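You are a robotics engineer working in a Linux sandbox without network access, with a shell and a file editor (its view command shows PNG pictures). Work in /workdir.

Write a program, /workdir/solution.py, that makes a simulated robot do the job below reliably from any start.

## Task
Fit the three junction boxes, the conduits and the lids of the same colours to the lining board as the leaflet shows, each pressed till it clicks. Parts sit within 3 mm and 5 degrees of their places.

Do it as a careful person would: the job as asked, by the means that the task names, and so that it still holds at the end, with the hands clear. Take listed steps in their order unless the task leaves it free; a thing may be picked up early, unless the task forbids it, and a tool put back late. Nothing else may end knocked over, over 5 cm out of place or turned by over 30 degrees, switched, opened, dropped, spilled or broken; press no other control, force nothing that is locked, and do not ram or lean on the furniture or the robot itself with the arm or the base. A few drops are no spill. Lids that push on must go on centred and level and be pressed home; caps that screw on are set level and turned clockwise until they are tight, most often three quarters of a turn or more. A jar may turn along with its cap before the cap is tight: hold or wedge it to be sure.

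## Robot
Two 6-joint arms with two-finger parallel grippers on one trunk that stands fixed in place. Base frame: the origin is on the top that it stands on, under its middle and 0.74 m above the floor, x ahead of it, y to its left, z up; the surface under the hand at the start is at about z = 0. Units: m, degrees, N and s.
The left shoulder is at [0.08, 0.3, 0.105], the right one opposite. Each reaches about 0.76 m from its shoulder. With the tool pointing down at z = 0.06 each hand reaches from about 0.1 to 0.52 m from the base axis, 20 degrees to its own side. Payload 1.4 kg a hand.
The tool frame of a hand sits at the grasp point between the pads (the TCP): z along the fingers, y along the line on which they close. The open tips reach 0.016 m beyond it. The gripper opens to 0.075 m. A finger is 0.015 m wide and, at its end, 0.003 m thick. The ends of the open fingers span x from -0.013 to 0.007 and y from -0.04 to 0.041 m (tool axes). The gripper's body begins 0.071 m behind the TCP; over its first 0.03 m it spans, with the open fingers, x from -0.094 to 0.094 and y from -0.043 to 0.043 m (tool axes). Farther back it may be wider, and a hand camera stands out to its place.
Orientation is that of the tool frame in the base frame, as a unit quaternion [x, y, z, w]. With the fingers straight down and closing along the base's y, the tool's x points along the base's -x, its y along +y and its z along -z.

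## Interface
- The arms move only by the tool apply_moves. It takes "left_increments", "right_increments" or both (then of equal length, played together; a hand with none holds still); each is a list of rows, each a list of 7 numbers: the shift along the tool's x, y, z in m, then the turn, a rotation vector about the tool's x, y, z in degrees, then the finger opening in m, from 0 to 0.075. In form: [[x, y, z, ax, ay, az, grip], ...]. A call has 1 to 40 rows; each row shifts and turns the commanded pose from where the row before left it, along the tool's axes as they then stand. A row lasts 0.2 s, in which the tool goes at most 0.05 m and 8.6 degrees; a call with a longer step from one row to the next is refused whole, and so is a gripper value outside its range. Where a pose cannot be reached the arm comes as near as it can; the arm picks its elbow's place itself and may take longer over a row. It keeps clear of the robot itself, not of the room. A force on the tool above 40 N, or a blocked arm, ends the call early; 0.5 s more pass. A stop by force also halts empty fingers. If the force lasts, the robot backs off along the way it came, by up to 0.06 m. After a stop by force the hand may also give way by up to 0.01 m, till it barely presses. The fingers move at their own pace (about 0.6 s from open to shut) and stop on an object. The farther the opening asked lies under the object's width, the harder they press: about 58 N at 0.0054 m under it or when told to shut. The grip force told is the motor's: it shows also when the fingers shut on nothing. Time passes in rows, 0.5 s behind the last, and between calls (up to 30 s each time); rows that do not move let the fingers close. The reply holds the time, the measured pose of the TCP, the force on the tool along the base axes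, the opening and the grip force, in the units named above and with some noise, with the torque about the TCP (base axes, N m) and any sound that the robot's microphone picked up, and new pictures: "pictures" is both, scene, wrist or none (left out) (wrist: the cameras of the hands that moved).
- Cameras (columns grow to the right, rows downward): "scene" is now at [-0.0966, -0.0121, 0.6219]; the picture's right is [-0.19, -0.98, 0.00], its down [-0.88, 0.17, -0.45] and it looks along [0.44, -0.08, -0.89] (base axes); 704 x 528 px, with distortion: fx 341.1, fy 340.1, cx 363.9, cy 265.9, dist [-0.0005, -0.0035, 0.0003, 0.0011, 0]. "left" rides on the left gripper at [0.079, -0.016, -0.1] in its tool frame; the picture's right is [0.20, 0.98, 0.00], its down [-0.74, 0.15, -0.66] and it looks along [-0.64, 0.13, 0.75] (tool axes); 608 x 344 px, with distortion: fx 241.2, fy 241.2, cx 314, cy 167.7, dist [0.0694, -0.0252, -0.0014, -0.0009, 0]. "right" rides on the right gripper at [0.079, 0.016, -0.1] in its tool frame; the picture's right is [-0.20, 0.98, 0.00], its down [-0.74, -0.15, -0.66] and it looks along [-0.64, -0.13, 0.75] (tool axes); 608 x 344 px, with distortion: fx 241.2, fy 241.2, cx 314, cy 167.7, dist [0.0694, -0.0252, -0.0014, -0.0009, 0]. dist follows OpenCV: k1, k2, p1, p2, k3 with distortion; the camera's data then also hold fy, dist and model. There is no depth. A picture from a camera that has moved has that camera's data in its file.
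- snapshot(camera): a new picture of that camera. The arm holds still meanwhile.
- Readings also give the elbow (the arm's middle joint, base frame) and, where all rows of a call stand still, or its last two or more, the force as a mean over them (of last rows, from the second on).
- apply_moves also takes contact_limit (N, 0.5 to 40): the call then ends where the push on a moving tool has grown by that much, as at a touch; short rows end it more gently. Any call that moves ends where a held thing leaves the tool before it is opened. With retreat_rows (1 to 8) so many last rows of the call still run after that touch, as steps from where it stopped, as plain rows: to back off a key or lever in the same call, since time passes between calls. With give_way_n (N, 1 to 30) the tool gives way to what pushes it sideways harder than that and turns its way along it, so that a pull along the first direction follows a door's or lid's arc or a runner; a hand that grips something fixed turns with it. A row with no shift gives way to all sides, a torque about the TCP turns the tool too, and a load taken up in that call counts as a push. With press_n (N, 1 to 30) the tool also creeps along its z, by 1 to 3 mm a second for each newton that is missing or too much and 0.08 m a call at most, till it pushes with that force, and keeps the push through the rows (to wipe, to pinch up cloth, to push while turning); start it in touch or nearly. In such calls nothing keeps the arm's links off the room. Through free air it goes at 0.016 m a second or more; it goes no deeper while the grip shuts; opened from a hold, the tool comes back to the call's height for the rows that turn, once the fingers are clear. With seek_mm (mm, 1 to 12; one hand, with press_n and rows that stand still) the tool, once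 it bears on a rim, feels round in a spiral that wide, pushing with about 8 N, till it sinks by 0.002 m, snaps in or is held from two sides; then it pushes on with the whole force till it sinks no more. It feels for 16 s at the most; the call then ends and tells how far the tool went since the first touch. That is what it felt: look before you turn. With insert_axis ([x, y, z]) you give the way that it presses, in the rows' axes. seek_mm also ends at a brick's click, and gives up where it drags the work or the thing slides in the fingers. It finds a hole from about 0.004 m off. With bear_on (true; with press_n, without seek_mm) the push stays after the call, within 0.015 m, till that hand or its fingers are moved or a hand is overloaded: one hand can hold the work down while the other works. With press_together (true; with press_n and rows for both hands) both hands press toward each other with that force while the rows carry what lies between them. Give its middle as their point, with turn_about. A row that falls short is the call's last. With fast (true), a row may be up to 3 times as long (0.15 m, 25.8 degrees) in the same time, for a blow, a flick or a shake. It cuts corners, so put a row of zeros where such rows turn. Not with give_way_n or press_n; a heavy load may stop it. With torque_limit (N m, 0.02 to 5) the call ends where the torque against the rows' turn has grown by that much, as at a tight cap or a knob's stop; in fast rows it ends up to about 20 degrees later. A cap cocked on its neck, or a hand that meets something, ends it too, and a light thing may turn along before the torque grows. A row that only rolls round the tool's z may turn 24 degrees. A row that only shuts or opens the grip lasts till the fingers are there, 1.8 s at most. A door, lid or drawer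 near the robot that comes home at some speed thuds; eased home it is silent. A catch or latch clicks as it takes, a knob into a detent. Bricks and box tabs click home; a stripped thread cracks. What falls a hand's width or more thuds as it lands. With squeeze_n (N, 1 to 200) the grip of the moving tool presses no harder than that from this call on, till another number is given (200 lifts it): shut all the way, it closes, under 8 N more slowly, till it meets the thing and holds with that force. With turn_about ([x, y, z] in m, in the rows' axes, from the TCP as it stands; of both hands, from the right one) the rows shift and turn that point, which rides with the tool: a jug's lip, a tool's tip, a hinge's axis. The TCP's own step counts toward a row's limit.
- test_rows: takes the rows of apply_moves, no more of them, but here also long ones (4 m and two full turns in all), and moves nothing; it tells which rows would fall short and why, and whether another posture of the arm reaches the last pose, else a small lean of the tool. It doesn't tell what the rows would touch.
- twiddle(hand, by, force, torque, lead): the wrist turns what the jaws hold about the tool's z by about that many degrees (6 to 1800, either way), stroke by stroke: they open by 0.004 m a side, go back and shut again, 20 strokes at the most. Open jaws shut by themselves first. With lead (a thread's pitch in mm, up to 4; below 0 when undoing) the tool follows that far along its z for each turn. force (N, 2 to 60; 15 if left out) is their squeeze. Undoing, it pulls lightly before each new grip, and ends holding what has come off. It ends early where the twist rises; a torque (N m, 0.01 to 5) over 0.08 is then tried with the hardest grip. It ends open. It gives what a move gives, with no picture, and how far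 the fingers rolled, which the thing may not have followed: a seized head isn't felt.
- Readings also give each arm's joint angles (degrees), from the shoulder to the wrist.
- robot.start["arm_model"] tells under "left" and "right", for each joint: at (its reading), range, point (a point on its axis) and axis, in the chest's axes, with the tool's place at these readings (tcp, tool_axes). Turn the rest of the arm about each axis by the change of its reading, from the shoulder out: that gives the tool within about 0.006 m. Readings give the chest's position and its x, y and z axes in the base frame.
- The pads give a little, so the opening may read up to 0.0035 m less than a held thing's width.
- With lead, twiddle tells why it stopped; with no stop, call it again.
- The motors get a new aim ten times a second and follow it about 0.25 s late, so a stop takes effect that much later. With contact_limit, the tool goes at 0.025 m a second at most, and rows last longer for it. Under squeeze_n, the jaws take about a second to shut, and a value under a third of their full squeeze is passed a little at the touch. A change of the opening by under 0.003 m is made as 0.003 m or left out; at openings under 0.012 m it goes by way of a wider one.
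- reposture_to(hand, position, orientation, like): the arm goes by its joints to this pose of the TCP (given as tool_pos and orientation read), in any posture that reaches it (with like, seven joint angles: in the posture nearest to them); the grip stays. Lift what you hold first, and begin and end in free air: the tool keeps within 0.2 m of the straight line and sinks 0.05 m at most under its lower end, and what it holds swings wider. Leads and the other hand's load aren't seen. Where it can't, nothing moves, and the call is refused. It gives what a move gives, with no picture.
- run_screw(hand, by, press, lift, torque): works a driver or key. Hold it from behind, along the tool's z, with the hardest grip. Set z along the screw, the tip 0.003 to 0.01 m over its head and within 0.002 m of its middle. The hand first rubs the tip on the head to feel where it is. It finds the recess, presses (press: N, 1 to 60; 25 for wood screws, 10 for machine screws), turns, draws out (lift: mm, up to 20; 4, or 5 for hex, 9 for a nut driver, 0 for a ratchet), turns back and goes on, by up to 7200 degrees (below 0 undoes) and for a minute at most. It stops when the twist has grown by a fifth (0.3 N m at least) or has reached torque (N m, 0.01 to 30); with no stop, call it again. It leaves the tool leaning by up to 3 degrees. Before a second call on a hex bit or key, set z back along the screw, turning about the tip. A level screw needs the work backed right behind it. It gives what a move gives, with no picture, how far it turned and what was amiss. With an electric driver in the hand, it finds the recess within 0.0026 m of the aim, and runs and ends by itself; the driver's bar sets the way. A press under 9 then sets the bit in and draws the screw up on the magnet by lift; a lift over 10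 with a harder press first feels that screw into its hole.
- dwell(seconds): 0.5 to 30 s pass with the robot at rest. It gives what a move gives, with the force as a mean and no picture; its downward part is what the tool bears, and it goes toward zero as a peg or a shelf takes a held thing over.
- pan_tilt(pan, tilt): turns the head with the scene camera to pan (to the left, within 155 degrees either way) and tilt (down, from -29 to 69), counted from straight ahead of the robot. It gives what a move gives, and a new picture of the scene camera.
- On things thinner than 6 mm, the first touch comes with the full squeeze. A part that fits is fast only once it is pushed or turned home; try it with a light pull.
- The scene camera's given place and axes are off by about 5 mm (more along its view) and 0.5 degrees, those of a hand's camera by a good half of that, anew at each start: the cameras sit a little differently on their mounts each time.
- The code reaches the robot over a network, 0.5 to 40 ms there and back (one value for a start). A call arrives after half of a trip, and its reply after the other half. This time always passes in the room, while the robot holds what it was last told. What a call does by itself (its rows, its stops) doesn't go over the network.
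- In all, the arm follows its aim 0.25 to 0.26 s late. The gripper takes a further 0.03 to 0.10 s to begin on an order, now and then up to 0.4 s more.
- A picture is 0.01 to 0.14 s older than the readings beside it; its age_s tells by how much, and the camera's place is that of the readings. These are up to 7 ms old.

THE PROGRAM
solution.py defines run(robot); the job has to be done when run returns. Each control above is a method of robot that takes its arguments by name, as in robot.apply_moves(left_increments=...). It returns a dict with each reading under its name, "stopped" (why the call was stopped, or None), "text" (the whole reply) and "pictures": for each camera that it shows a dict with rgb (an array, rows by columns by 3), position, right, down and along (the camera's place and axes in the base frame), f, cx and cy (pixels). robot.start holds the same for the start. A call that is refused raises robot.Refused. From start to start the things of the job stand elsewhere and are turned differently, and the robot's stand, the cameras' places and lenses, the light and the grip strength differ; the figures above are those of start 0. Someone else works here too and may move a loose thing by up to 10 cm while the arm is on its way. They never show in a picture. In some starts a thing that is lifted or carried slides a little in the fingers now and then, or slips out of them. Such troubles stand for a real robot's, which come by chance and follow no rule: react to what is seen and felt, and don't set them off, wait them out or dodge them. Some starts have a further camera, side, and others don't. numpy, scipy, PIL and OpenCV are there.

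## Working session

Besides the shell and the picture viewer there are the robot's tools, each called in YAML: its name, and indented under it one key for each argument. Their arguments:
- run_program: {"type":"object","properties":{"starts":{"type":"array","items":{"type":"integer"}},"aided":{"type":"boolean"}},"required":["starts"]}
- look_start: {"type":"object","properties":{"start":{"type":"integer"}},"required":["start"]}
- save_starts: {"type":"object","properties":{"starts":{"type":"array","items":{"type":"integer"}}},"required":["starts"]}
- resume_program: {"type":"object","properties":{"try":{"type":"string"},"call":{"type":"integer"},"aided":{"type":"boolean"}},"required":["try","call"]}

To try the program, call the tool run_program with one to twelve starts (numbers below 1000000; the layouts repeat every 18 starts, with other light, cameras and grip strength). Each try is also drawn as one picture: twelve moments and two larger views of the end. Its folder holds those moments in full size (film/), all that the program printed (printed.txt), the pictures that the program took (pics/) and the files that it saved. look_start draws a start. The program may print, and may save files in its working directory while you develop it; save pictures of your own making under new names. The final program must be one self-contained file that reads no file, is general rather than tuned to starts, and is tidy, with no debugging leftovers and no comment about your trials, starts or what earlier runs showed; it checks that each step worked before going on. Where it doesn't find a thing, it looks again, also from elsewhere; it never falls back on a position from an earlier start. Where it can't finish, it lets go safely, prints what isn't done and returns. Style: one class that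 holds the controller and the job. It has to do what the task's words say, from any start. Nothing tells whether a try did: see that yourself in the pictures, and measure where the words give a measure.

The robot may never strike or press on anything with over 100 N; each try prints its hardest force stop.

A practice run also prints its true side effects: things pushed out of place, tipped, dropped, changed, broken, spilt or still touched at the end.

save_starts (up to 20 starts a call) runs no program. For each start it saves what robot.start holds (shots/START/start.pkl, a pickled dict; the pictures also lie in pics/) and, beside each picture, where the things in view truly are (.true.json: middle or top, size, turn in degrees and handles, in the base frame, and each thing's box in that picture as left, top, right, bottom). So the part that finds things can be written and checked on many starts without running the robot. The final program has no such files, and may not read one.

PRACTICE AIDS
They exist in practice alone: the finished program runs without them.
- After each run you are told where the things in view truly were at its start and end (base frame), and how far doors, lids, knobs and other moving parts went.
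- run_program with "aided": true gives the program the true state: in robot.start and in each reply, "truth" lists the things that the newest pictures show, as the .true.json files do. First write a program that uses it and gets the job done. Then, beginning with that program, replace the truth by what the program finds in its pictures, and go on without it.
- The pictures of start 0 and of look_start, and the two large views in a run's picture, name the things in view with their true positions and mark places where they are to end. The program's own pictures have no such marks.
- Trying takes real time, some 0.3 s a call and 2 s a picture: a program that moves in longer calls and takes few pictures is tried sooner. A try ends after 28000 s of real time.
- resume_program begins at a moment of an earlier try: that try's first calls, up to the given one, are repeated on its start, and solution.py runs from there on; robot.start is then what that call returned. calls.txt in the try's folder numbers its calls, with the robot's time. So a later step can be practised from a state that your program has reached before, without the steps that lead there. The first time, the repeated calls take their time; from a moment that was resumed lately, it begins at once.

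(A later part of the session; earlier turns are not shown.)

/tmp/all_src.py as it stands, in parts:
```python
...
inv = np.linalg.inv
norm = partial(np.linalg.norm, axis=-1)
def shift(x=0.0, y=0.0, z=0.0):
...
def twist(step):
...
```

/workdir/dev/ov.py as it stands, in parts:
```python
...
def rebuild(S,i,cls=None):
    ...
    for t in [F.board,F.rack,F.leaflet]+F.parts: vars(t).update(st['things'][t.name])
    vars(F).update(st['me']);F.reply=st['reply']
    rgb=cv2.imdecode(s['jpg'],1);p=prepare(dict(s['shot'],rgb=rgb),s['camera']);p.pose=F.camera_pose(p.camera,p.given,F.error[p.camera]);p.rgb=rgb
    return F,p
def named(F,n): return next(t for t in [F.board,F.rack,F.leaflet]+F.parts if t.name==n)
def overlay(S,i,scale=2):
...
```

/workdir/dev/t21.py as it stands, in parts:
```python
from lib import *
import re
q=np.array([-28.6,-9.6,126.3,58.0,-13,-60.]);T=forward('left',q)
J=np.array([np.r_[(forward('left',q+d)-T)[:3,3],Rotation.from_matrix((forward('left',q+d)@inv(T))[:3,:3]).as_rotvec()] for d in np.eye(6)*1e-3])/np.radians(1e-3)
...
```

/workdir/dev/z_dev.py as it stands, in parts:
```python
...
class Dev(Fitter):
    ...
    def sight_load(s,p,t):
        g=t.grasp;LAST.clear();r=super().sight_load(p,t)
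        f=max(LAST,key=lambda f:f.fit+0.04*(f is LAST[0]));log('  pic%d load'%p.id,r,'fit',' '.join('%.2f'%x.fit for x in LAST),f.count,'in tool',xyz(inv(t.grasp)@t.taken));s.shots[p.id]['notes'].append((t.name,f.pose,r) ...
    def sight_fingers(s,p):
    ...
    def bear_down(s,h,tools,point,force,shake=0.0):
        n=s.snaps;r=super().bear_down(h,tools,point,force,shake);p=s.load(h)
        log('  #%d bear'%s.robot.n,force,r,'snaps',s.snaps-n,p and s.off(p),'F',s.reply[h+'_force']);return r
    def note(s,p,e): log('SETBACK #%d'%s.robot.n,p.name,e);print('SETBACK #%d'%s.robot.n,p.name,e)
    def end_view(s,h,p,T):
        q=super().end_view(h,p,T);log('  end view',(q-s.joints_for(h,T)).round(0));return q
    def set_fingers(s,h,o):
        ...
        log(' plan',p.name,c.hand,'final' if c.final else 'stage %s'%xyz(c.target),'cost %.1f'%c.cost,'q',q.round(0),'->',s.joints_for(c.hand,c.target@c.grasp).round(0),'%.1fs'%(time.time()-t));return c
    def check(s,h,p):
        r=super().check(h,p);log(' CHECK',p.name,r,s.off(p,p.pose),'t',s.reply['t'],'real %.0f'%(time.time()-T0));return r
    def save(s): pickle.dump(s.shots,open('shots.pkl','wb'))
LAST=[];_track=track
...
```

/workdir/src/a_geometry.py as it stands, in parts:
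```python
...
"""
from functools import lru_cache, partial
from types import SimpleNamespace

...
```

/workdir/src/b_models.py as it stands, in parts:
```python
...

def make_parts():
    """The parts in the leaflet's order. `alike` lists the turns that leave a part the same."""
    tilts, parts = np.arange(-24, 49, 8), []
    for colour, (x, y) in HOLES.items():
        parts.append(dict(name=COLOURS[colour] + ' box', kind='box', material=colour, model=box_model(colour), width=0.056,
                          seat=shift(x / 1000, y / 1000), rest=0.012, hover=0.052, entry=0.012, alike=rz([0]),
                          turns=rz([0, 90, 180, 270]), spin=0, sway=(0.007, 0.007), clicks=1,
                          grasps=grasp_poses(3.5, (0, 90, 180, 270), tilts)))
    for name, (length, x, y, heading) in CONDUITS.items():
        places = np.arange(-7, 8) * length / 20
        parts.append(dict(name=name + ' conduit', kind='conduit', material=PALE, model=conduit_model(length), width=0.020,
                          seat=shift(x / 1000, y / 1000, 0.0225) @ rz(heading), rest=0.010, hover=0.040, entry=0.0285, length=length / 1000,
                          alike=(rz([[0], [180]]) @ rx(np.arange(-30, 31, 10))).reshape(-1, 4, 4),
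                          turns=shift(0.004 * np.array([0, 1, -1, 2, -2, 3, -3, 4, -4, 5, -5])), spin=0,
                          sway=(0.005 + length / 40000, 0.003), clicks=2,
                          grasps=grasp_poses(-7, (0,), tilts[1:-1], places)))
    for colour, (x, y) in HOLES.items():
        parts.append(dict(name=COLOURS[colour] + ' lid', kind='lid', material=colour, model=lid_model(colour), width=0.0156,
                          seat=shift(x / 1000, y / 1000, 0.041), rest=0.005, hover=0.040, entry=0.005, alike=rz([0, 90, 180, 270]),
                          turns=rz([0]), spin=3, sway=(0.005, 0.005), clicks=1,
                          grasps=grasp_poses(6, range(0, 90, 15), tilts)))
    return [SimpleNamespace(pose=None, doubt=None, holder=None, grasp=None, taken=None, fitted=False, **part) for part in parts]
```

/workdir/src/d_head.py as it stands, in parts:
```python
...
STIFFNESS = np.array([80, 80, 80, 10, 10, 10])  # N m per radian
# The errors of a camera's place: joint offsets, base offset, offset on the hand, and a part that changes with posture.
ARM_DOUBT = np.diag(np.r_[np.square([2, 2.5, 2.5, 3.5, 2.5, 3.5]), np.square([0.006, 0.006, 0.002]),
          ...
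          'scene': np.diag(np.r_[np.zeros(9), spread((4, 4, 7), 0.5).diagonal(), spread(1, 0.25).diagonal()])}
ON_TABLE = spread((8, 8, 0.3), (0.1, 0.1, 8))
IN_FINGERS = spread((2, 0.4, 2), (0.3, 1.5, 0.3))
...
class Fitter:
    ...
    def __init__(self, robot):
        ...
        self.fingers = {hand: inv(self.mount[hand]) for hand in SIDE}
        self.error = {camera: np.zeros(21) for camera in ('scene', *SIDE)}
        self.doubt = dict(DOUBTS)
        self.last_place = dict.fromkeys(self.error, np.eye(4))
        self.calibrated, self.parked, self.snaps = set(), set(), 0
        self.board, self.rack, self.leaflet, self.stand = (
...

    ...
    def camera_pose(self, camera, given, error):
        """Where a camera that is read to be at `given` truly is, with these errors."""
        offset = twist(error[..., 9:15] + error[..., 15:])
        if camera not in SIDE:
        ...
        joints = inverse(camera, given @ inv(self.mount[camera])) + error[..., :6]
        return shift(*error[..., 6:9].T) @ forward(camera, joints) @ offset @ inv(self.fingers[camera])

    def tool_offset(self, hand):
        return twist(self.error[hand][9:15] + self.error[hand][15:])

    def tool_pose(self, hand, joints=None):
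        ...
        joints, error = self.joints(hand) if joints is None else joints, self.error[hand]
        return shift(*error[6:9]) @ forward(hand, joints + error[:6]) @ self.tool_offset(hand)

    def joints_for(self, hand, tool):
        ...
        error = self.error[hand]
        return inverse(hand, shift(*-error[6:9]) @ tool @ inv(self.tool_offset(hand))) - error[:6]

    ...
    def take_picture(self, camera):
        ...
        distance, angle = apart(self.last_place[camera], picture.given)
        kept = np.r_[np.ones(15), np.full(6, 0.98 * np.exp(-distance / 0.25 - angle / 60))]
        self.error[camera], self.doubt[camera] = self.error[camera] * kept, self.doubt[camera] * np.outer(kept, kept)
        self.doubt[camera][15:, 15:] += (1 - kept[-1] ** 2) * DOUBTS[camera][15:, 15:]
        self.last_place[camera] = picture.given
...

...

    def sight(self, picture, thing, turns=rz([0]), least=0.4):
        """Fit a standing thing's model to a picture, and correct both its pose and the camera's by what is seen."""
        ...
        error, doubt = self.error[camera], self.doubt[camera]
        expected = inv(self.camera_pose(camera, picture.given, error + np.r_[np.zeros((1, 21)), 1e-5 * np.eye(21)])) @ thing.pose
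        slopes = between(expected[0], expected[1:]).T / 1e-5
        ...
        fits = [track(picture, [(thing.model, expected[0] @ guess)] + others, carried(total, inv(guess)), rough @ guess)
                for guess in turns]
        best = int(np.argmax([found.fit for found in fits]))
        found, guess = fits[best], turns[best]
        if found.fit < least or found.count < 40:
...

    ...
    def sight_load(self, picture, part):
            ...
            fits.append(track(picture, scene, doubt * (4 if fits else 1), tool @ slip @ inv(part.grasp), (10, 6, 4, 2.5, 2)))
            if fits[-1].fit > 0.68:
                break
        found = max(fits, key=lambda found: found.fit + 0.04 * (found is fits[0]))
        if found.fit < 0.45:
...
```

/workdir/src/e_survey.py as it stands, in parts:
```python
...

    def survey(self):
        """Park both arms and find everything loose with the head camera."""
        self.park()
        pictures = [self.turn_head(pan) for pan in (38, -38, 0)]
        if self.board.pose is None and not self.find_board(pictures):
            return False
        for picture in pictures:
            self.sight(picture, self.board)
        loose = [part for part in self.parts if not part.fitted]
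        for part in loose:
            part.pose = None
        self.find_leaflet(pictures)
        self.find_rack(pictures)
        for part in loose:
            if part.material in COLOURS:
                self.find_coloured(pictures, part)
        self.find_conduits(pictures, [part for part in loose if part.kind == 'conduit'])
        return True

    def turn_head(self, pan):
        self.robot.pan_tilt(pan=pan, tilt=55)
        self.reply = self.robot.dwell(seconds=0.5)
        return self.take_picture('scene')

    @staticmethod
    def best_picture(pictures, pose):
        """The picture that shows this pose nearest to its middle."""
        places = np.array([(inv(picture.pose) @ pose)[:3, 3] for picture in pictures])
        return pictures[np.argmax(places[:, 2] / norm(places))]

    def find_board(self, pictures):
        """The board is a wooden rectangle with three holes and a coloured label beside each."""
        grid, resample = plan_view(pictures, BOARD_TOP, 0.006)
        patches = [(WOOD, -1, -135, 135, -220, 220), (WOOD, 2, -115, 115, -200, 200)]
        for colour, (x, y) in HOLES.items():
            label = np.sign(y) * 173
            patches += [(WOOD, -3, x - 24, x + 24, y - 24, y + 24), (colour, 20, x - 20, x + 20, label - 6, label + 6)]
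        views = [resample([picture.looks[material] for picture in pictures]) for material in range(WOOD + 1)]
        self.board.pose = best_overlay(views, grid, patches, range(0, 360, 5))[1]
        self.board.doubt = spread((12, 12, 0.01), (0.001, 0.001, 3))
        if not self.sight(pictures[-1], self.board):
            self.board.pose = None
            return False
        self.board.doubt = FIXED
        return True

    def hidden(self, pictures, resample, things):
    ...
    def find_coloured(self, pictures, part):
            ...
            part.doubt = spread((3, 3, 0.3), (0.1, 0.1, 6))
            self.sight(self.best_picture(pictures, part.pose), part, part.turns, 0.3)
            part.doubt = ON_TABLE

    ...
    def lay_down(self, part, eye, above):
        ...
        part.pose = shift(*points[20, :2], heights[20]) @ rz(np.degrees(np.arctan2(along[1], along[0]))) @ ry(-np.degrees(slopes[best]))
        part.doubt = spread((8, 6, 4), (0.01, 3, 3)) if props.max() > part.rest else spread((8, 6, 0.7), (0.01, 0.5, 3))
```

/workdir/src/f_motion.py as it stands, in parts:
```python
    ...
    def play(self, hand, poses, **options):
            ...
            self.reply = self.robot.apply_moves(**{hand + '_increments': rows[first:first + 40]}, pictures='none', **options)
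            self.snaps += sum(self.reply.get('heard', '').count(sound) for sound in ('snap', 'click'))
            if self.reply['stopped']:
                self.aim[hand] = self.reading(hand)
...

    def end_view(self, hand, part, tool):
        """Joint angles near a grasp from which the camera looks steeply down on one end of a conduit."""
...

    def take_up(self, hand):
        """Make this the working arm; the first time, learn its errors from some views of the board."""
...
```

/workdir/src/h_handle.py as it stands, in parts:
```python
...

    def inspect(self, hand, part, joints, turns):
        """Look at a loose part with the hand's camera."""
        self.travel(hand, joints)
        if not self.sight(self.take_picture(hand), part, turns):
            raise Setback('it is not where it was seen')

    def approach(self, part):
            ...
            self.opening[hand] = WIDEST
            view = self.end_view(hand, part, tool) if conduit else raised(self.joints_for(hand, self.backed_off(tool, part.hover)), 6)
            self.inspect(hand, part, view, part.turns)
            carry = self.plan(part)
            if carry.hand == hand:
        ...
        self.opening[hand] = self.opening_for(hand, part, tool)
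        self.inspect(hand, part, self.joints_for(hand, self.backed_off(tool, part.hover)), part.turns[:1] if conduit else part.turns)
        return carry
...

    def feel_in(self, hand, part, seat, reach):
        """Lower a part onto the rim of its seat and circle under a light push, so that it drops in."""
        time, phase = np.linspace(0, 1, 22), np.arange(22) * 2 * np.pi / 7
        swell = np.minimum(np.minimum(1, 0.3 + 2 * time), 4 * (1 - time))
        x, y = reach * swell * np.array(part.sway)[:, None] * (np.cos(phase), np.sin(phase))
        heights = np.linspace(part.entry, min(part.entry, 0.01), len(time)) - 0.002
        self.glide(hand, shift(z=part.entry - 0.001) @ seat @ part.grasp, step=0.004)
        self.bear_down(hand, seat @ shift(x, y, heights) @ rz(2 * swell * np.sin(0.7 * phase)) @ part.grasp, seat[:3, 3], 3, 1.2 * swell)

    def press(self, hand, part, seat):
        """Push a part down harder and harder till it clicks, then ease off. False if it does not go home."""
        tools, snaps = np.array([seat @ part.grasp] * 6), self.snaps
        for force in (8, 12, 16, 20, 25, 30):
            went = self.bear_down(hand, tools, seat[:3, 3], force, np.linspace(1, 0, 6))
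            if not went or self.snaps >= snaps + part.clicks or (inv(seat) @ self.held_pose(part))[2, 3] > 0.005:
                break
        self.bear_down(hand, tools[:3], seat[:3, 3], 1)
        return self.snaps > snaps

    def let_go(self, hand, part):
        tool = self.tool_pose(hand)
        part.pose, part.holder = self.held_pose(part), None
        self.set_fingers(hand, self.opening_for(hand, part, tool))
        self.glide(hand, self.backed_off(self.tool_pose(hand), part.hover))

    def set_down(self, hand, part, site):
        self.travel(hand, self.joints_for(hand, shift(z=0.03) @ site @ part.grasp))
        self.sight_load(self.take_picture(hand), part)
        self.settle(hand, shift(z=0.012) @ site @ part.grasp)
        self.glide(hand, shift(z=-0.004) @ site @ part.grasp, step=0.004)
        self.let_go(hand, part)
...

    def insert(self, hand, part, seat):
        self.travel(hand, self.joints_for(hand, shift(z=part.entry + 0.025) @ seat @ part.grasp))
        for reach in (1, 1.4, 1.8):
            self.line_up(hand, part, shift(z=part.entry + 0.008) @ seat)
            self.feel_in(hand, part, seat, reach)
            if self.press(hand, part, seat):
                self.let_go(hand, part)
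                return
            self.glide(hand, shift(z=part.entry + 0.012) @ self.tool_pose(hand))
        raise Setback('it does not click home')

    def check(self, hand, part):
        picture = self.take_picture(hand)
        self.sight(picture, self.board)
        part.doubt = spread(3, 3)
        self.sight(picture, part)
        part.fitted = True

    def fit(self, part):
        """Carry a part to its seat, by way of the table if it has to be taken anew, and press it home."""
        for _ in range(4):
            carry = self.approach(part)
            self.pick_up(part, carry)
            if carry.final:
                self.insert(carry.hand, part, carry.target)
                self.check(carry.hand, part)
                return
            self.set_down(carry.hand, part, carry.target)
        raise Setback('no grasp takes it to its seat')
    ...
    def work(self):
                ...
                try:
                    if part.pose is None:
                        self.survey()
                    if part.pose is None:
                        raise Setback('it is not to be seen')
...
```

View /workdir/view/a.png

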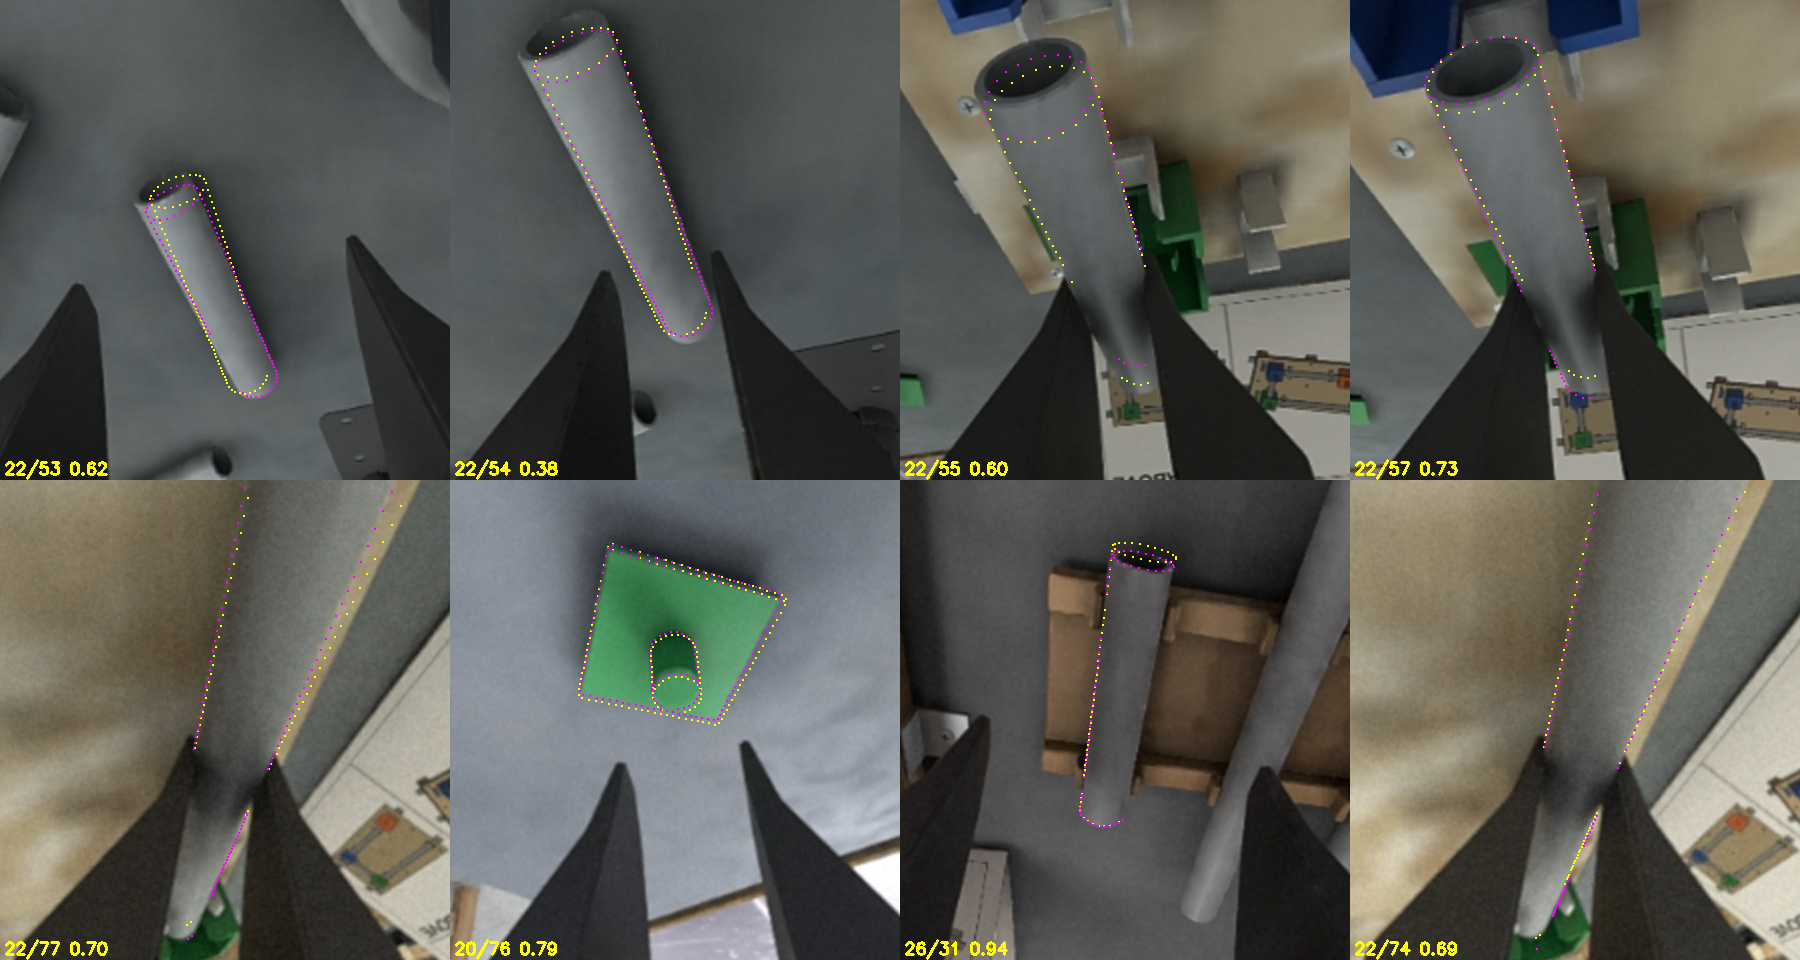

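```bash
cd /workdir/dev && cat > t40.py <<'E'
from ov import *
for run in sys.argv[1:]:
  S=loadrun(run);last={}
  for i,s in enumerate(S):
    if s['camera']=='scene': continue
    F,p=rebuild(S,i);h=p.camera;q=F.joints(h)
    for name,T,ok in s['notes']:
        if name=='fingers' or not ok or named(F,name).holder: continue
        t=named(F,name)
        if h in last and abs(q-last[h]).max()<6: continue
        if t.name!='board' and t.pose[2,3]>0.03: continue
        last[h]=q;tool=F.tool_pose(h);seen=p.pose@T
        raw=(forward(h,q)@inv(F.fingers[h])@T)[2,3]-t.pose[2,3]
        print(run[-2:],i,h[0],name[:9].ljust(9),q.round().astype(int),'r%.2f'%norm(tool[:2,3]-(0.06,0.3*SIDE[h])),'dz %.1f'%((seen[2,3]-t.pose[2,3])*1000),'e',F.error[h][:6].round(1),(F.error[h][[8,11,17]]*1000).round(1))
E
OMP_NUM_THREADS=1 python3 t40.py 021_start22 | grep " r " | head -50
```

```text
22 3 r board     [ 20 -16 107  76   0   0] r0.20 dz -13.9 e [0. 0. 0. 0. 0. 0.] [0. 0. 0.]
22 4 r board     [  4 -15 108  78  -4  31] r0.20 dz 0.8 e [-0.2 -2.6  0.9 -3.8  1.1 -3.8] [-0.5  0.4  0.3]
22 5 r board     [ 31 -11 104  78   1 -22] r0.22 dz 3.4 e [-0.5 -2.5  0.8 -4.7  1.5 -3.6] [-0.6  0.5  0.3]
22 6 r orange bo [-80  11  95  70  -5 -37] r0.32 dz 5.8 e [-0.1 -2.2  0.8 -5.1  1.3 -3.9] [-0.6  0.6  0.1]
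22 7 r orange bo [-76  14  96  70  -6 -43] r0.33 dz 0.8 e [-0.8 -1.   0.2 -5.7  1.6 -3.2] [-0.6  0.5  1.7]
22 9 r orange bo [ 66 -20 125  61  -6 -15] r0.21 dz 2.3 e [-0.9 -1.   0.3 -5.9  1.6 -3.1] [-0.7  0.5  0. ]
22 11 r board     [ 46   6 104  65   9  47] r0.30 dz 0.1 e [-1.  -1.   0.5 -6.   1.7 -3.1] [-0.7  0.6  0.4]
22 13 r board     [46  7 97 71 10 48] r0.30 dz -0.5 e [-0.5 -1.1  0.8 -6.4  1.2 -3.6] [-0.5  0.4  1.4]
22 14 r blue box  [-32  19  83  63   2  12] r0.39 dz -1.1 e [-0.5 -1.2  0.8 -6.4  1.1 -3.7] [-0.6  0.4  0.1]
22 15 r blue box  [-30  27  80  64   2  11] r0.39 dz -0.1 e [-0.7 -1.2  0.8 -6.4  1.2 -3.5] [-0.5  0.3 -0.7]
22 17 r blue box  [  61  -15  121   77  -10 -101] r0.22 dz 0.8 e [-0.7 -1.2  0.8 -6.4  1.2 -3.5] [-0.5  0.3 -0. ]
22 19 r board     [ -7  -8 117  70   0  12] r0.20 dz -2.8 e [-0.7 -1.2  0.8 -6.5  1.2 -3.5] [-0.5  0.3  0.1]
22 22 r green box [-36  41  59  36 -15  -8] r0.59 dz 2.6 e [-0.7 -1.1  0.6 -6.4  1.2 -3.5] [-0.7  0.4 -0.1]
22 23 r green box [-35  52  46  42 -21 -15] r0.61 dz 0.4 e [-0.8 -0.9  0.6 -6.5  1.3 -3.4] [-0.8 -0.2 -0. ]
22 25 r green box [ 65 -18 115  78  12  74] r0.21 dz 1.4 e [-0.8 -0.9  0.6 -6.5  1.3 -3.4] [-0.8 -0.2  0. ]
22 27 r board     [-4 14 94 63  1  9] r0.34 dz -2.3 e [-0.8 -0.9  0.6 -6.5  1.2 -3.3] [-0.8 -0.1  0.1]
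22 29 r board     [-4 14 99 57  0  9] r0.34 dz -0.1 e [-0.8 -0.9  0.6 -6.5  1.2 -3.4] [-0.8 -0.1 -1.6]
22 31 r board     [-4 13 92 65  0  9] r0.34 dz 0.0 e [-0.8 -0.9  0.6 -6.5  1.2 -3.4] [-0.8 -0.1 -1.4]
22 32 r short con [12 39 63 79 21 81] r0.43 dz 1.2 e [-0.8 -0.9  0.6 -6.5  1.2 -3.4] [-0.8 -0.1 -0.2]
22 33 r short con [16 43 59 77 29 81] r0.45 dz 0.7 e [-0.8 -0.9  0.5 -6.5  1.2 -3.5] [-0.8 -0.1  0.3]
22 34 r board     [ -6 -12 117  51   3  11] r0.28 dz -2.8 e [-0.8 -0.8  0.5 -6.5  1.2 -3.5] [-0.8 -0.2  0. ]
22 53 r short con [81 29 81 72 -2  5] r0.36 dz 0.8 e [-0.8 -0.8  0.4 -6.4  1.2 -3.5] [-0.8 -0.  -0. ]
22 54 r short con [80 30 83 59  0  9] r0.41 dz 0.2 e [-0.7 -0.8  0.4 -6.5  1.2 -3.6] [-0.7 -0.   0.3]
22 55 r board     [ -5   0 102  68   1  10] r0.28 dz -2.2 e [-0.6 -0.8  0.5 -6.5  1.2 -3.6] [-0.6 -0.1  0. ]
22 56 r board     [ -5  -2 110  60   1   9] r0.28 dz -0.3 e [-0.6 -0.8  0.4 -6.5  1.2 -3.7] [-0.6 -0.2 -1.4]
22 60 r medium co [ 59  29  81  79  11 -21] r0.34 dz 5.2 e [-0.6 -0.8  0.4 -6.5  1.2 -3.7] [-0.7 -0.1 -0. ]
22 61 r medium co [ 57  27  83  63   3 -22] r0.40 dz 2.4 e [-0.6 -0.7  0.4 -6.5  1.2 -3.7] [-0.6 -0.   0.8]
22 62 r board     [ 33 -13 115  72   1  62] r0.23 dz -1.4 e [-0.6 -0.7  0.4 -6.5  1.2 -3.6] [-0.6 -0.   0.2]
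```

```bash
cd /workdir/dev && cat > t41.py <<'E'
from ov import *
def gather(run):
  S=loadrun(run);out=[];last={}
  for i,s in enumerate(S):
    if s['camera']=='scene' or not s['notes']: continue
    F,p=rebuild(S,i);h=p.camera;q=F.joints(h)
    for name,T,ok in s['notes']:
        if name=='fingers' or not ok or named(F,name).holder: continue
        t=named(F,name)
        if h in last and abs(q-last[h]).max()<4: continue
        if t.name!='board' and t.pose[2,3]>0.0125: continue
        d=spread(10,2) if getattr(t,'kind','')!='conduit' else spread(10,(0.01,1,2))
        f=track(p,[(t.model,T)]+F.scene(p,t),d,T,(4,2.5,2,2))
        if f.fit<0.6: continue
        last[h]=q;out.append(dict(i=i,h=h,q=q,name=name,T=inv(F.mount[h])@F.mount[h]@f.pose,doubt=f.doubt,mount=F.mount[h],pose=t.pose,load=F.load(h) is not None,kind=getattr(t,'kind','board'),fit=f.fit))
  return run,out
if __name__=='__main__':
    from multiprocessing import Pool
    pickle.dump(dict(Pool(2).map(gather,sys.argv[1:])),open('/tmp/sights.pkl','wb'))
E
OMP_NUM_THREADS=1 python3 t41.py 021_start20 021_start22 021_start26 014_start19 014_start21 014_start31 014_start34
cat > t42.py <<'E'
from lib import *
from scipy.optimize import least_squares
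D=pickle.load(open('/tmp/sights.pkl','rb'))
def grav(h,q):
    L=links(h,q);P=[f[...,:3,3] for f in L];tool=L[-1]
    ms=[(0.6,(P[0]+P[1])/2),(0.6,(P[1]+P[2])/2),(0.35,(P[2]+P[3])/2),(0.7,move(tool,np.array([-0.04,0,-0.11]))[...,0,:])]
    ax=[L[0][...,:3,1],L[1][...,:3,1],L[2][...,:3,1],L[3][...,:3,0],-L[4][...,:3,2]];at=[P[0],P[1],P[2],P[3],P[3]];first=[0,1,2,3,3]
    return np.stack([np.zeros(len(q))]+[sum((np.cross(c-o,(0,0,-9.81*m))*a).sum(-1) for m,c in ms[k:]) for a,o,k in zip(ax,at,first)],-1)
def fit(obs,use,sag=np.zeros(6)):
    h=obs[0]['h'];q=np.array([o['q'] for o in obs]);G=grav(h,q);T=np.array([o['T'] for o in obs]);P=np.array([o['pose'] for o in obs]);M=obs[0]['mount']
    board=np.array([o['kind']=='board' for o in obs])
    W=[]
    for o in obs:
        R=o['pose'][:3,:3];C=o['doubt']+spread(0.7,0.2)+(0 if o['kind']=='board' else spread((30,30,0),(0,0,200)))
        if o['kind']=='conduit': C=C+spread(0,(200,0,0))
        W.append(np.linalg.cholesky(inv(C)).T)
    W=np.array(W)
    sig=np.r_[[2,2.5,2.5,3.5,2.5,3.5],[.006,.006,.002],[.004]*3,[.03]*3,np.array([0.6,0.6])*use['tilt'],np.full(6,0.5)*use['sag'],np.full(6,0.02)*use['gain'],0.003*use['board'],0.02*use['scale'],np.full(3,0.004)*use['links']]+1e-9
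    def miss(x):
        e=x*sig;b=shift(0.06,0.3*SIDE[h],0)
        qq=q+e[:6]+G*(e[17:23]+sag)+(q-q.mean(0))*e[23:29]
        L=links(h,qq);ext=e[31]*L[0][:,:3,2]+e[32]*L[1][:,:3,0]+e[33]*L[2][:,:3,2]
        cam=shift(*e[6:9])@b@rx(e[15])@ry(e[16])@inv(b)@shift(*ext.T)@L[-1]@twist(e[9:15])@M
        TT=T.copy();TT[:,:3,3]*=1+e[30]
        seen=cam@TT;PP=shift(z=board*e[29])@P
        m=between(PP,seen);return m
    def res(x): return np.r_[np.einsum('nij,nj->ni',W,miss(x)).ravel(),x]
    r=least_squares(res,np.zeros(len(sig)),loss='soft_l1');return r.cost,r.x*sig,miss(r.x)
sets=[(run,h,[o for o in O if o['h']==h]) for run,O in D.items() for h in SIDE];sets=[s for s in sets if len(s[2])>=12]
if __name__=='__main__':
  print([(r[-2:],h[0],len(o)) for r,h,o in sets])
  keys=['tilt','sag','gain','board','scale','links']
  for on in [[]]+[[k] for k in keys]+[keys]:
    R=[fit(o,{k:k in on for k in keys}) for r,h,o in sets];print(on,np.array([r[0] for r in R]).round(0),'zrms',np.array([r[2][:,2].std()*1000 for r in R]).round(1))
    if len(on)==1: 
        sl={'tilt':np.s_[15:17],'sag':np.s_[18:23],'gain':np.s_[23:29],'board':np.s_[29:30],'scale':np.s_[30:31],'links':np.s_[31:34]}[on[0]];E=np.array([r[1][sl] for r in R]);print('    mean',E.mean(0),'sd',E.std(0))
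E
OMP_NUM_THREADS=1 python3 t42.py
```

```text
[('20', 'l', 14), ('20', 'r', 32), ('22', 'r', 31), ('26', 'l', 12), ('26', 'r', 24), ('19', 'r', 30), ('21', 'r', 35), ('31', 'r', 14), ('34', 'r', 24)]
[] [18. 82. 68. 23. 33. 45. 68. 32. 38.] zrms [1.2 2.8 2.2 1.2 1.3 1.5 1.2 1.4 1. ]
['tilt'] [16. 26. 25.  9. 16. 27. 30. 18. 26.] zrms [1.1 0.8 0.5 0.3 0.5 0.7 0.6 0.6 0.6]
    mean [-0.1279 -0.8889] sd [0.1795 0.1961]
['sag'] [17. 75. 67. 19. 32. 42. 63. 30. 36.] zrms [1.1 2.8 2.1 1.1 1.3 1.5 1.2 1.2 1. ]
    mean [ 0.0539 -0.1019  0.2552  0.1717 -0.0231] sd [0.0728 0.1631 0.2389 0.1827 0.0977]
['gain'] [16. 68. 65. 19. 28. 42. 60. 26. 34.] zrms [1.1 2.8 2.1 1.1 1.2 1.4 1.1 1.  0.9]
    mean [-0.0005 -0.0002 -0.0041  0.0032 -0.0102  0.0009] sd [0.0044 0.0101 0.0052 0.0071 0.0083 0.0019]
['board'] [18. 74. 52. 19. 27. 42. 64. 26. 36.] zrms [1.2 2.8 1.6 0.4 0.9 1.2 1.1 0.9 0.8]
    mean [0.0003] sd [0.0021]
['scale'] [18. 79. 67. 21. 32. 45. 66. 32. 37.] zrms [1.2 2.8 2.2 1.2 1.3 1.5 1.2 1.4 1. ]
    mean [0.0046] sd [0.0032]
['links'] [18. 73. 68. 21. 29. 44. 61. 31. 35.] zrms [1.1 2.7 2.2 1.3 1.1 1.5 1.1 1.3 0.9]
    mean [-0.0007 -0.002  -0.0012] sd [0.0013 0.0022 0.0015]
['tilt', 'sag', 'gain', 'board', 'scale', 'links'] [13. 23. 21.  7. 13. 23. 23. 14. 20.] zrms [0.8 0.9 0.4 0.2 0.5 0.7 0.4 0.5 0.5]
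```

```bash
cd /workdir/dev && cat > t43.py <<'E'
from t42 import *
np.set_printoptions(precision=1)
keys=['tilt','sag','gain','board','scale','links']
for r,h,o in sets:
    c,e,m=fit(o,dict(tilt=2,sag=0,gain=0,board=1,scale=0,links=0));print(r[-2:],h[0],e[:6],e[6:9]*1000,e[9:12]*1000,np.degrees(e[12:15]),e[15:17].round(2).tolist(),(e[29]*1000).round(1),'rms',(m[:,2].std()*1000).round(1),np.degrees(m[[x['kind']=='board' for x in o],3:]).std(0).round(2).tolist(),m[[x['kind']=='board' for x in o],:2].std(0)*1000)
E
OMP_NUM_THREADS=1 python3 t43.py
```

```text
20 l [-0.3  1.  -0.3  2.   1.5 -3.8] [ 5.1 -4.3 -0. ] [-5.2  0.3  1.3] [ 0.  -0.6  0.6] [0.11, -0.79] -2.3 rms 1.0 [0.19, 0.22, 0.21] [0.4 1. ]
20 r [-0.3  0.7  0.9  2.7  0.1 -0.7] [14.2 -0.2 -5.3] [ 1.5  0.6 -3. ] [ 0.3 -0.2  0.1] [-0.37, -1.06] 0.2 rms 0.8 [0.16, 0.17, 0.12] [0.6 0.7]
22 r [-0.4  0.3  0.7 -7.2  1.8 -4.2] [-18.1  -8.1  -2.2] [-3.4  5.3 -4.6] [ 0.1 -0.4  0.2] [-0.34, -0.95] -0.5 rms 0.5 [0.11, 0.08, 0.12] [0.3 0.5]
26 l [ 0.4  1.   0.2 -0.2  0.7  2.8] [-2.8  0.6 -0.9] [-1.7  0.4  0.7] [-0.  -0.6 -0.6] [0.04, -1.14] 0.0 rms 0.3 [0.15, 0.17, 0.11] [0.4 0.6]
26 r [0.2 1.  0.6 0.4 0.8 3.7] [ 4.2 -0.1 -1.9] [-7.   0.5 -0.5] [ 0.  -0.1 -0.7] [-0.06, -1.02] 0.0 rms 0.5 [0.12, 0.14, 0.11] [0.5 0.7]
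19 r [ 1.   0.6  0.7  1.9 -2.6  1.5] [10.   7.6 -1.8] [ 1.7  0.5 -7.3] [-0.1 -0.5 -0.4] [0.19, -0.75] -0.4 rms 0.7 [0.12, 0.13, 0.12] [0.6 0.6]
21 r [-0.7  0.8 -0.4 -3.4 -0.1 -2.2] [-16.5   1.2  -0.9] [ 1.7  2.8 -6.3] [-0.2 -0.1  0.1] [-0.23, -0.77] -0.8 rms 0.5 [0.17, 0.12, 0.13] [0.7 0.7]
31 r [-1.1  1.   0.4  3.2  3.3  0.9] [14.2  2.  -1.7] [-3.  2.  5.] [ 0.  -0.4 -0.5] [-0.07, -1.15] 0.8 rms 0.6 [0.15, 0.11, 0.13] [0.7 0.8]
34 r [-0.8  0.5  0.8  4.4  1.3  2.9] [17.   1.4 -3.5] [-4.9 -1.6 -0. ] [ 0.1  0.1 -0.3] [-0.2, -0.51] -0.2 rms 0.6 [0.24, 0.17, 0.17] [0.9 0.8]
```

```bash
cd /workdir && python3 - <<'E'
p='src/d_head.py';s=open(p).read()
a=s.index("# The errors of a camera's place");b=s.index("ON_TABLE =")
s=s[:a]+'''# The errors of a camera's place: joint offsets, then twists of the base, of the hand, and one that changes with posture.
ARM_ERROR = np.r_[0, 0.8, 0.4, 0, 0, 0, 0, 0, -0.002, 0, np.radians(-0.9), 0, np.zeros(12)]
ARM_DOUBT = np.diag(np.r_[np.square([1.5, 1.5, 1.5, 3.5, 2.5, 3.5]), spread((12, 6, 2.5), (0.3, 0.4, 0.1)).diagonal(),
                          spread(2, 1.5).diagonal(), spread(2, 0.4).diagonal()])
DOUBTS = {'left': ARM_DOUBT, 'right': ARM_DOUBT,
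          'scene': np.diag(np.r_[np.zeros(12), spread((4, 4, 7), 0.5).diagonal(), spread(1, 0.25).diagonal()])}
'''+s[b:]
s=s.replace("self.error = {camera: np.zeros(21) for camera in ('scene', *SIDE)}","self.error = {camera: ARM_ERROR * (camera in SIDE) for camera in DOUBTS}")
s=s.replace("offset = twist(error[..., 9:15] + error[..., 15:])","offset = twist(error[..., 12:18] + error[..., 18:])")
s=s.replace("return shift(*error[..., 6:9].T) @ forward","return twist(error[..., 6:12]) @ forward")
s=s.replace("twist(self.error[hand][9:15] + self.error[hand][15:])","twist(self.error[hand][12:18] + self.error[hand][18:])")
s=s.replace("return shift(*error[6:9]) @ forward","return twist(error[6:12]) @ forward")
s=s.replace("inverse(hand, shift(*-error[6:9]) @ tool","inverse(hand, inv(twist(error[6:12])) @ tool")
s=s.replace("np.r_[np.ones(15), np.full(6,","np.r_[np.ones(18), np.full(6,")
s=s.replace("self.doubt[camera][15:, 15:] += (1 - kept[-1] ** 2) * DOUBTS[camera][15:, 15:]","self.doubt[camera][18:, 18:] += (1 - kept[-1] ** 2) * DOUBTS[camera][18:, 18:]")
s=s.replace("np.r_[np.zeros((1, 21)), 1e-5 * np.eye(21)]","np.r_[np.zeros((1, 24)), 1e-5 * np.eye(24)]")
open(p,'w').write(s)
p='dev/ov.py';s=open(p).read()
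s=s.replace("    vars(F).update(st['me']);F.reply=st['reply']\n","""    vars(F).update(st['me']);F.reply=st['reply']
    for c in F.error:
        if len(F.error[c])==21: F.error[c]=np.insert(F.error[c],[9]*3,0);F.doubt[c]=np.insert(np.insert(F.doubt[c],[9]*3,0,0),[9]*3,0,1)
""")
open(p,'w').write(s)
E
grep -n "15\]\|15:\|6:9\|21" src/[d-h]*.py
```

```text
src/e_survey.py:57:        for height, x, half, places in ((0.225, 29, 8, (21, -82, -182)), (0.177, 3, 12, (55, -45, -146))):
src/e_survey.py:122:            if score > 0.15:
src/f_motion.py:25:            fine = forward(hand, np.linspace(a, b, 21))
```

```bash
cd /workdir && python3 - <<'E'
p='src/b_models.py';s=open(p).read()
a=s.index("def make_parts():")
s=s[:a]+'''def make_parts():
    """The parts in the leaflet's order.

    rest: height of the origin over the table; hover: lift that clears the fingers of it; rim: height over its seat at which it
    can first touch; catch: height at which it may get caught; sway: how far to feel about there; alike: turns that leave it the
    same; guesses: poses that it is easily mistaken for; spin: how far it may turn between the pads.
    """
    tilts, quarters, parts = np.arange(-24, 49, 8), rz([0, 90, 180, 270]), []
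    for colour, (x, y) in HOLES.items():
        parts.append(dict(name=COLOURS[colour] + ' box', kind='box', material=colour, model=box_model(colour), width=0.056, length=0,
                          seat=shift(x / 1000, y / 1000), rest=0.012, hover=0.052, rim=0.012, catch=0.012, sway=(0.007, 0.007),
                          alike=quarters[:1], guesses=quarters, spin=0, grasps=grasp_poses(3.5, (0, 90, 180, 270), tilts)))
    for name, (length, x, y, heading) in CONDUITS.items():
        parts.append(dict(name=name + ' conduit', kind='conduit', material=PALE, model=conduit_model(length), width=0.020,
                          length=length / 1000, seat=shift(x / 1000, y / 1000, 0.0235) @ rz(heading), rest=0.010, hover=0.040,
                          rim=0.0275, catch=0.0175, sway=(0.007 + length / 60000, 0.003),
                          alike=(rz([[0], [180]]) @ rx(np.arange(-30, 31, 10))).reshape(-1, 4, 4),
                          guesses=shift(0.004 * np.array(sorted(range(-5, 6), key=abs))), spin=0,
                          grasps=grasp_poses(-7, (0,), tilts[1:-1], np.arange(-7, 8) * length / 20)))
    for colour, (x, y) in HOLES.items():
        parts.append(dict(name=COLOURS[colour] + ' lid', kind='lid', material=colour, model=lid_model(colour), width=0.0156, length=0,
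                          seat=shift(x / 1000, y / 1000, 0.041), rest=0.005, hover=0.040, rim=0.005, catch=0.005, sway=(0.005, 0.005),
                          alike=quarters, guesses=quarters[:1], spin=3, grasps=grasp_poses(6, range(0, 90, 15), tilts)))
    return [SimpleNamespace(pose=None, doubt=None, holder=None, grasp=None, taken=None, fitted=False, **part) for part in parts]

'''
open(p,'w').write(s)

p='src/d_head.py';s=open(p).read()
s=s.replace("def sight(self, picture, thing, turns=rz([0]), least=0.4):","def sight(self, picture, thing, guesses=np.eye(4)[None], least=0.4):")
s=s.replace("for guess in turns]","for guess in guesses]").replace("fits[best], turns[best]","fits[best], guesses[best]")
s=s.replace("if fits[-1].fit > 0.68:","if fits[-1].fit > 0.8:").replace("0.04 * (found is fits[0])","0.06 * (found is fits[0])")
s=s.replace("self.calibrated, self.parked, self.snaps = set(), set(), 0","self.calibrated, self.parked, self.clicked = set(), set(), False")
open(p,'w').write(s)

p='src/f_motion.py';s=open(p).read()
s=s.replace("""            self.snaps += sum(self.reply.get('heard', '').count(sound) for sound in ('snap', 'click'))
""","""            for sound in re.findall('snap|click|pop', self.reply.get('heard', '')):
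                self.clicked = sound != 'pop'
""")
a=s.index("    def end_view(");b=s.index("    def take_up(")
s=s[:a]+'''    def vantage(self, hand, part, tool):
        """Joint angles near a grasp from which the camera looks steeply down on the part, or on one end of a long one."""
        slide, lift, lean, roll = (axis.ravel() for axis in np.meshgrid(
            np.unique(np.linspace(-0.6, 0.6, 13) * part.length), part.hover + np.array([0.015, 0.04, 0.07]),
            np.arange(-30, 31, 10), (0, -40, 40, -80, 80)))
        tools = shift(z=lift) @ part.pose @ shift(slide) @ inv(part.pose) @ tool @ ry(lean) @ rz(roll)
        joints = self.joints_for(hand, tools)
        able = slack(joints) > 1
        if not able.any():
            raise Setback('it is out of reach')
        joints, cameras = joints[able], tools[able] @ inv(self.fingers[hand])
        ends = move(part.pose, part.model.corners.mean(0) + np.outer((-0.5, 0.5), (part.length, 0, 0)))
        seen, sight_lines = move(inv(cameras), ends), cameras[:, None, :3, 3] - ends
        x, y = seen[..., 0] / seen[..., 2], seen[..., 1] / seen[..., 2]
        along = ends[:, None] + np.linspace(0.08, 0.7, 8)[:, None] * sight_lines[:, :, None]
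        hidden = ramp(-clearance(self.standing(part), along, 0), -0.006, 0)
        cost = (ramp(abs(x), 0.7, 1.1) + ramp(abs(y + 0.35), 0.15, 0.35) + hidden) * 3 + norm(sight_lines[..., :2]) / sight_lines[..., 2]
        cost = cost.min(1) + norm(joints - self.joints_for(hand, tool)) / 100
        cost += 20 * ramp(-self.room(hand, joints, WIDEST, self.standing()), -0.015, 0)
        return joints[cost.argmin()]

'''+s[b:]
open(p,'w').write(s)

p='src/a_geometry.py';s=open(p).read()
s=s.replace("from functools","import re\nfrom functools")
open(p,'w').write(s)

p='src/e_survey.py';s=open(p).read()
a=s.index("    def survey(");b=s.index("    def turn_head(")
s=s[:a]+'''    def survey(self):
        """Park both arms and find everything loose with the head camera."""
        self.park()
        pictures = [self.turn_head(pan) for pan in (38, -38, 0)]
        if self.board.pose is None:
            self.find_board(pictures)
        for picture in pictures:
            self.sight(picture, self.board)
        earlier = [(part, part.pose) for part in self.parts if not part.fitted]
        for part, _ in earlier:
            part.pose = None
        self.find_leaflet(pictures)
        self.find_rack(pictures)
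        self.find_parts(pictures)
        for part, pose in earlier:
            if part.pose is None:
                part.pose = pose

    def search(self):
        """Survey the table; look for whatever the arms hide from the head with the hands' cameras."""
        self.survey()
        for hand in sorted(SIDE, key=lambda hand: SIDE[hand] * self.board.pose[1, 3], reverse=self.missing()[:1] and self.missing()[0].kind == 'conduit'):
            for radius, azimuth in ((0.2, 80), (0.2, 30), (0.5, 60), (0.5, 20), (0.5, -20), (0.2, -40)):
                if self.missing():
                    self.take_up(hand)
                    place = shift(0.06, 0.3 * SIDE[hand]) @ rz(azimuth * SIDE[hand]) @ shift(radius)
                    self.travel(hand, self.viewpoint(hand, place[:3, 3]))
                    self.find_parts([self.take_picture(hand)])

    def missing(self):
        return [part for part in self.parts if part.pose is None]

    def find_parts(self, pictures):
        for part in self.missing():
            if part.material in COLOURS:
                self.find_coloured(pictures, part)
        self.find_conduits(pictures, [part for part in self.missing() if part.kind == 'conduit'])

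'''+s[b:]
s=s.replace('''        for hand in sorted(SIDE, key=lambda hand: SIDE[hand] * self.board.pose[1, 3], reverse=self.missing()[:1] and self.missing()[0].kind == 'conduit'):
            for radius, azimuth in ((0.2, 80), (0.2, 30), (0.5, 60), (0.5, 20), (0.5, -20), (0.2, -40)):
                if self.missing():
                    self.take_up(hand)
                    place = shift(0.06, 0.3 * SIDE[hand]) @ rz(azimuth * SIDE[hand]) @ shift(radius)
                    self.travel(hand, self.viewpoint(hand, place[:3, 3]))
                    self.find_parts([self.take_picture(hand)])
''','''        for places in (((0.2, 80), (0.2, 30)), ((0.5, 60), (0.5, 20), (0.5, -20), (0.2, -40))):
            for hand, (radius, azimuth) in product(('right', 'left'), places):
                if not self.missing():
                    return
                self.take_up(hand)
                place = shift(0.06, 0.3 * SIDE[hand]) @ rz(azimuth * SIDE[hand]) @ shift(radius)
                self.travel(hand, self.viewpoint(hand, place[:3, 3]))
                self.find_parts([self.take_picture(hand)])
''')
s=s.replace('''            self.board.pose = None
            return False
        self.board.doubt = FIXED
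        return True
''','''            self.board.pose = None
            raise Setback('the board is not to be seen')
        self.board.doubt = FIXED
''')
s=s.replace("part, part.turns, 0.3)","part, part.guesses, 0.3)")
s=s.replace("""        part.doubt = spread((8, 6, 4), (0.01, 3, 3)) if props.max() > part.rest else spread((8, 6, 0.7), (0.01, 0.5, 3))""",
"""        height, tilt = (4, 3) if props.max() > part.rest else (1, 1)
        part.doubt = spread((8, 6, height), (0.01, tilt, 0.6 / part.length))""")
open(p,'w').write(s)
p='src/a_geometry.py';s=open(p).read()
s=s.replace("from types","from itertools import product\nfrom types")
open(p,'w').write(s)

p='src/h_handle.py';s=open(p).read()
s=s.replace("def inspect(self, hand, part, joints, turns):","def inspect(self, hand, part, joints, guesses):").replace("part, turns):\n            raise","part, guesses):\n            raise")
s=s.replace("""            view = self.end_view(hand, part, tool) if conduit else raised(self.joints_for(hand, self.backed_off(tool, part.hover)), 6)
            self.inspect(hand, part, view, part.turns)
""","""            self.inspect(hand, part, self.vantage(hand, part, tool), part.guesses)
""").replace("part.turns[:1] if conduit else part.turns","part.guesses[:1] if conduit else part.guesses")
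a=s.index("    def feel_in(");b=s.index("    def let_go(")
s=s[:a]+'''    def feel_in(self, hand, part, seat, reach):
        """Lower a part to where it may get caught and circle under a light push, so that it drops in."""
        time, phase = np.linspace(0, 1, 22), np.arange(22) * 2 * np.pi / 7
        swell = np.minimum(np.minimum(1, 0.3 + 2 * time), 4 * (1 - time))
        x, y = reach * swell * np.array(part.sway)[:, None] * (np.cos(phase), np.sin(phase))
        poses = seat @ shift(x, y, part.catch - 0.002) @ rz(2 * swell * np.sin(0.7 * phase))
        self.glide(hand, shift(z=part.catch - 0.001) @ seat @ part.grasp, step=0.004)
        self.bear_down(hand, poses @ part.grasp, seat[:3, 3], 3, 1.2 * swell)

    def height(self, part):
        """How far a held part is above its seat."""
        return self.held_pose(part)[2, 3] - self.seat(part)[2, 3]

    def press(self, hand, part, seat):
        """Push a part down harder and harder till it clicks, then ease off. Without a click, try it with a light pull."""
        tools, point, shake = np.array([seat @ part.grasp] * 6), seat[:3, 3], np.linspace(1, 0, 6)
        for force in (8, 12, 16, 20, 25, 30):
            went = self.bear_down(hand, tools, point, force, shake)
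            if self.height(part) > 0.005 and not self.clicked:
                return False
            if self.clicked or not went:
                break
        if not self.clicked:
            self.bear_down(hand, shift(z=0.004) @ tools, point, -4, shake)
            if self.height(part) > 0.005:
                return False
        self.bear_down(hand, tools[:3], point, 1)
        return True

'''+s[b:]
a=s.index("    def insert(");b=s.index("    def fit(")
s=s[:a]+'''    def insert(self, hand, part, seat):
        self.travel(hand, self.joints_for(hand, shift(z=part.rim + 0.025) @ seat @ part.grasp))
        for reach in (1, 1.4, 1.8):
            self.line_up(hand, part, shift(z=part.rim + 0.008) @ seat)
            self.clicked = False
            self.feel_in(hand, part, seat, reach)
            if self.press(hand, part, seat):
                self.let_go(hand, part)
                return
            self.glide(hand, shift(z=part.rim + 0.015) @ seat @ part.grasp)
        raise Setback('it does not click home')

    def check(self, hand, part, seat):
        """See that a part which has been let go sits in its place."""
        for again in (False, True):
            part.pose, part.doubt = seat, spread((2, 2, 2), (2, 2, 2))
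            if again:
                self.travel(hand, self.vantage(hand, part, seat @ part.grasp))
            picture = self.take_picture(hand)
            self.sight(picture, self.board)
            if self.sight(picture, part, part.guesses if part.kind == 'box' else part.guesses[:1]):
                distance, angle = apart(seat, part.pose)
                if distance < 0.003 and angle < 5:
                    part.pose, part.doubt, part.fitted = seat, spread(0.5, 0.5), True
                    return
        raise Setback('it does not sit in its place')

'''+s[b:]
s=s.replace("self.check(carry.hand, part)","self.check(carry.hand, part, carry.target)")
s=s.replace("""                    if part.pose is None:
                        self.survey()
""","""                    if part.pose is None:
                        self.search()
""")
open(p,'w').write(s)

p='dev/z_dev.py';s=open(p).read()
s=s.replace("n=s.snaps;r=super().bear_down","r=super().bear_down").replace("'snaps',s.snaps-n","'CLICK'*s.clicked").replace("end_view","vantage").replace("'  end view'","'  vantage'")
a=s.index("    def check(s");b=s.index("    def save(s")
s=s[:a]+'''    def check(s,h,p,T):
        super().check(h,p,T);log(' CHECK',p.name,'t',s.reply['t'],'real %.0f'%(time.time()-T0))
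'''+s[b:]
s=s.replace("0.04*(f is LAST[0])","0.06*(f is LAST[0])")
open(p,'w').write(s)
E
sed -i 's/t\.turns/t.guesses/g' dev/reg.py; ./mk r3; cd dev; OMP_NUM_THREADS=1 python3 reg.py c 021_start20 021_start22 021_start26; cat > /tmp/pf.py <<'E'
E
python3 -m pyflakes ../solution.py 2>&1 | head
```

```text
board           n123 fit 0.798 low 1  d50 0.0 fail [('22', 74)] moved []
fingers         n  6 fit 0.802 low 0  d50 0.1 fail [] moved []
held box        n 28 fit 0.746 low 0  d50 0.2 fail [] moved []
held conduit    n 52 fit 0.818 low 0  d50 1.6 fail [] moved [('20', 29, 5), ('20', 35, 4), ('20', 38, 4), ('22', 55, 4), ('22', 56, 3), ('22', 57, 5), ('22', 77, 4), ('26', 45, 5)]
held lid        n 14 fit 0.745 low 0  d50 0.8 fail [] moved []
loose box       n 28 fit 0.887 low 0  d50 0.0 fail [] moved []
loose conduit   n 25 fit 0.857 low 1  d50 0.1 fail [('22', 54)] moved [('22', 53, 3), ('26', 31, 4)]
loose lid       n 15 fit 0.536 low 5  d50 0.0 fail [('26', 47), ('26', 51), ('26', 55), ('26', 59), ('26', 63)] moved [('20', 76, 5)]
seated box      n  9 fit 0.893 low 0  d50 0.0 fail [] moved []
seated conduit  n  7 fit 0.878 low 0  d50 0.1 fail [] moved []
seated lid      n  5 fit 0.745 low 0  d50 0.1 fail [] moved []
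python3.13: No module named pyflakes
```

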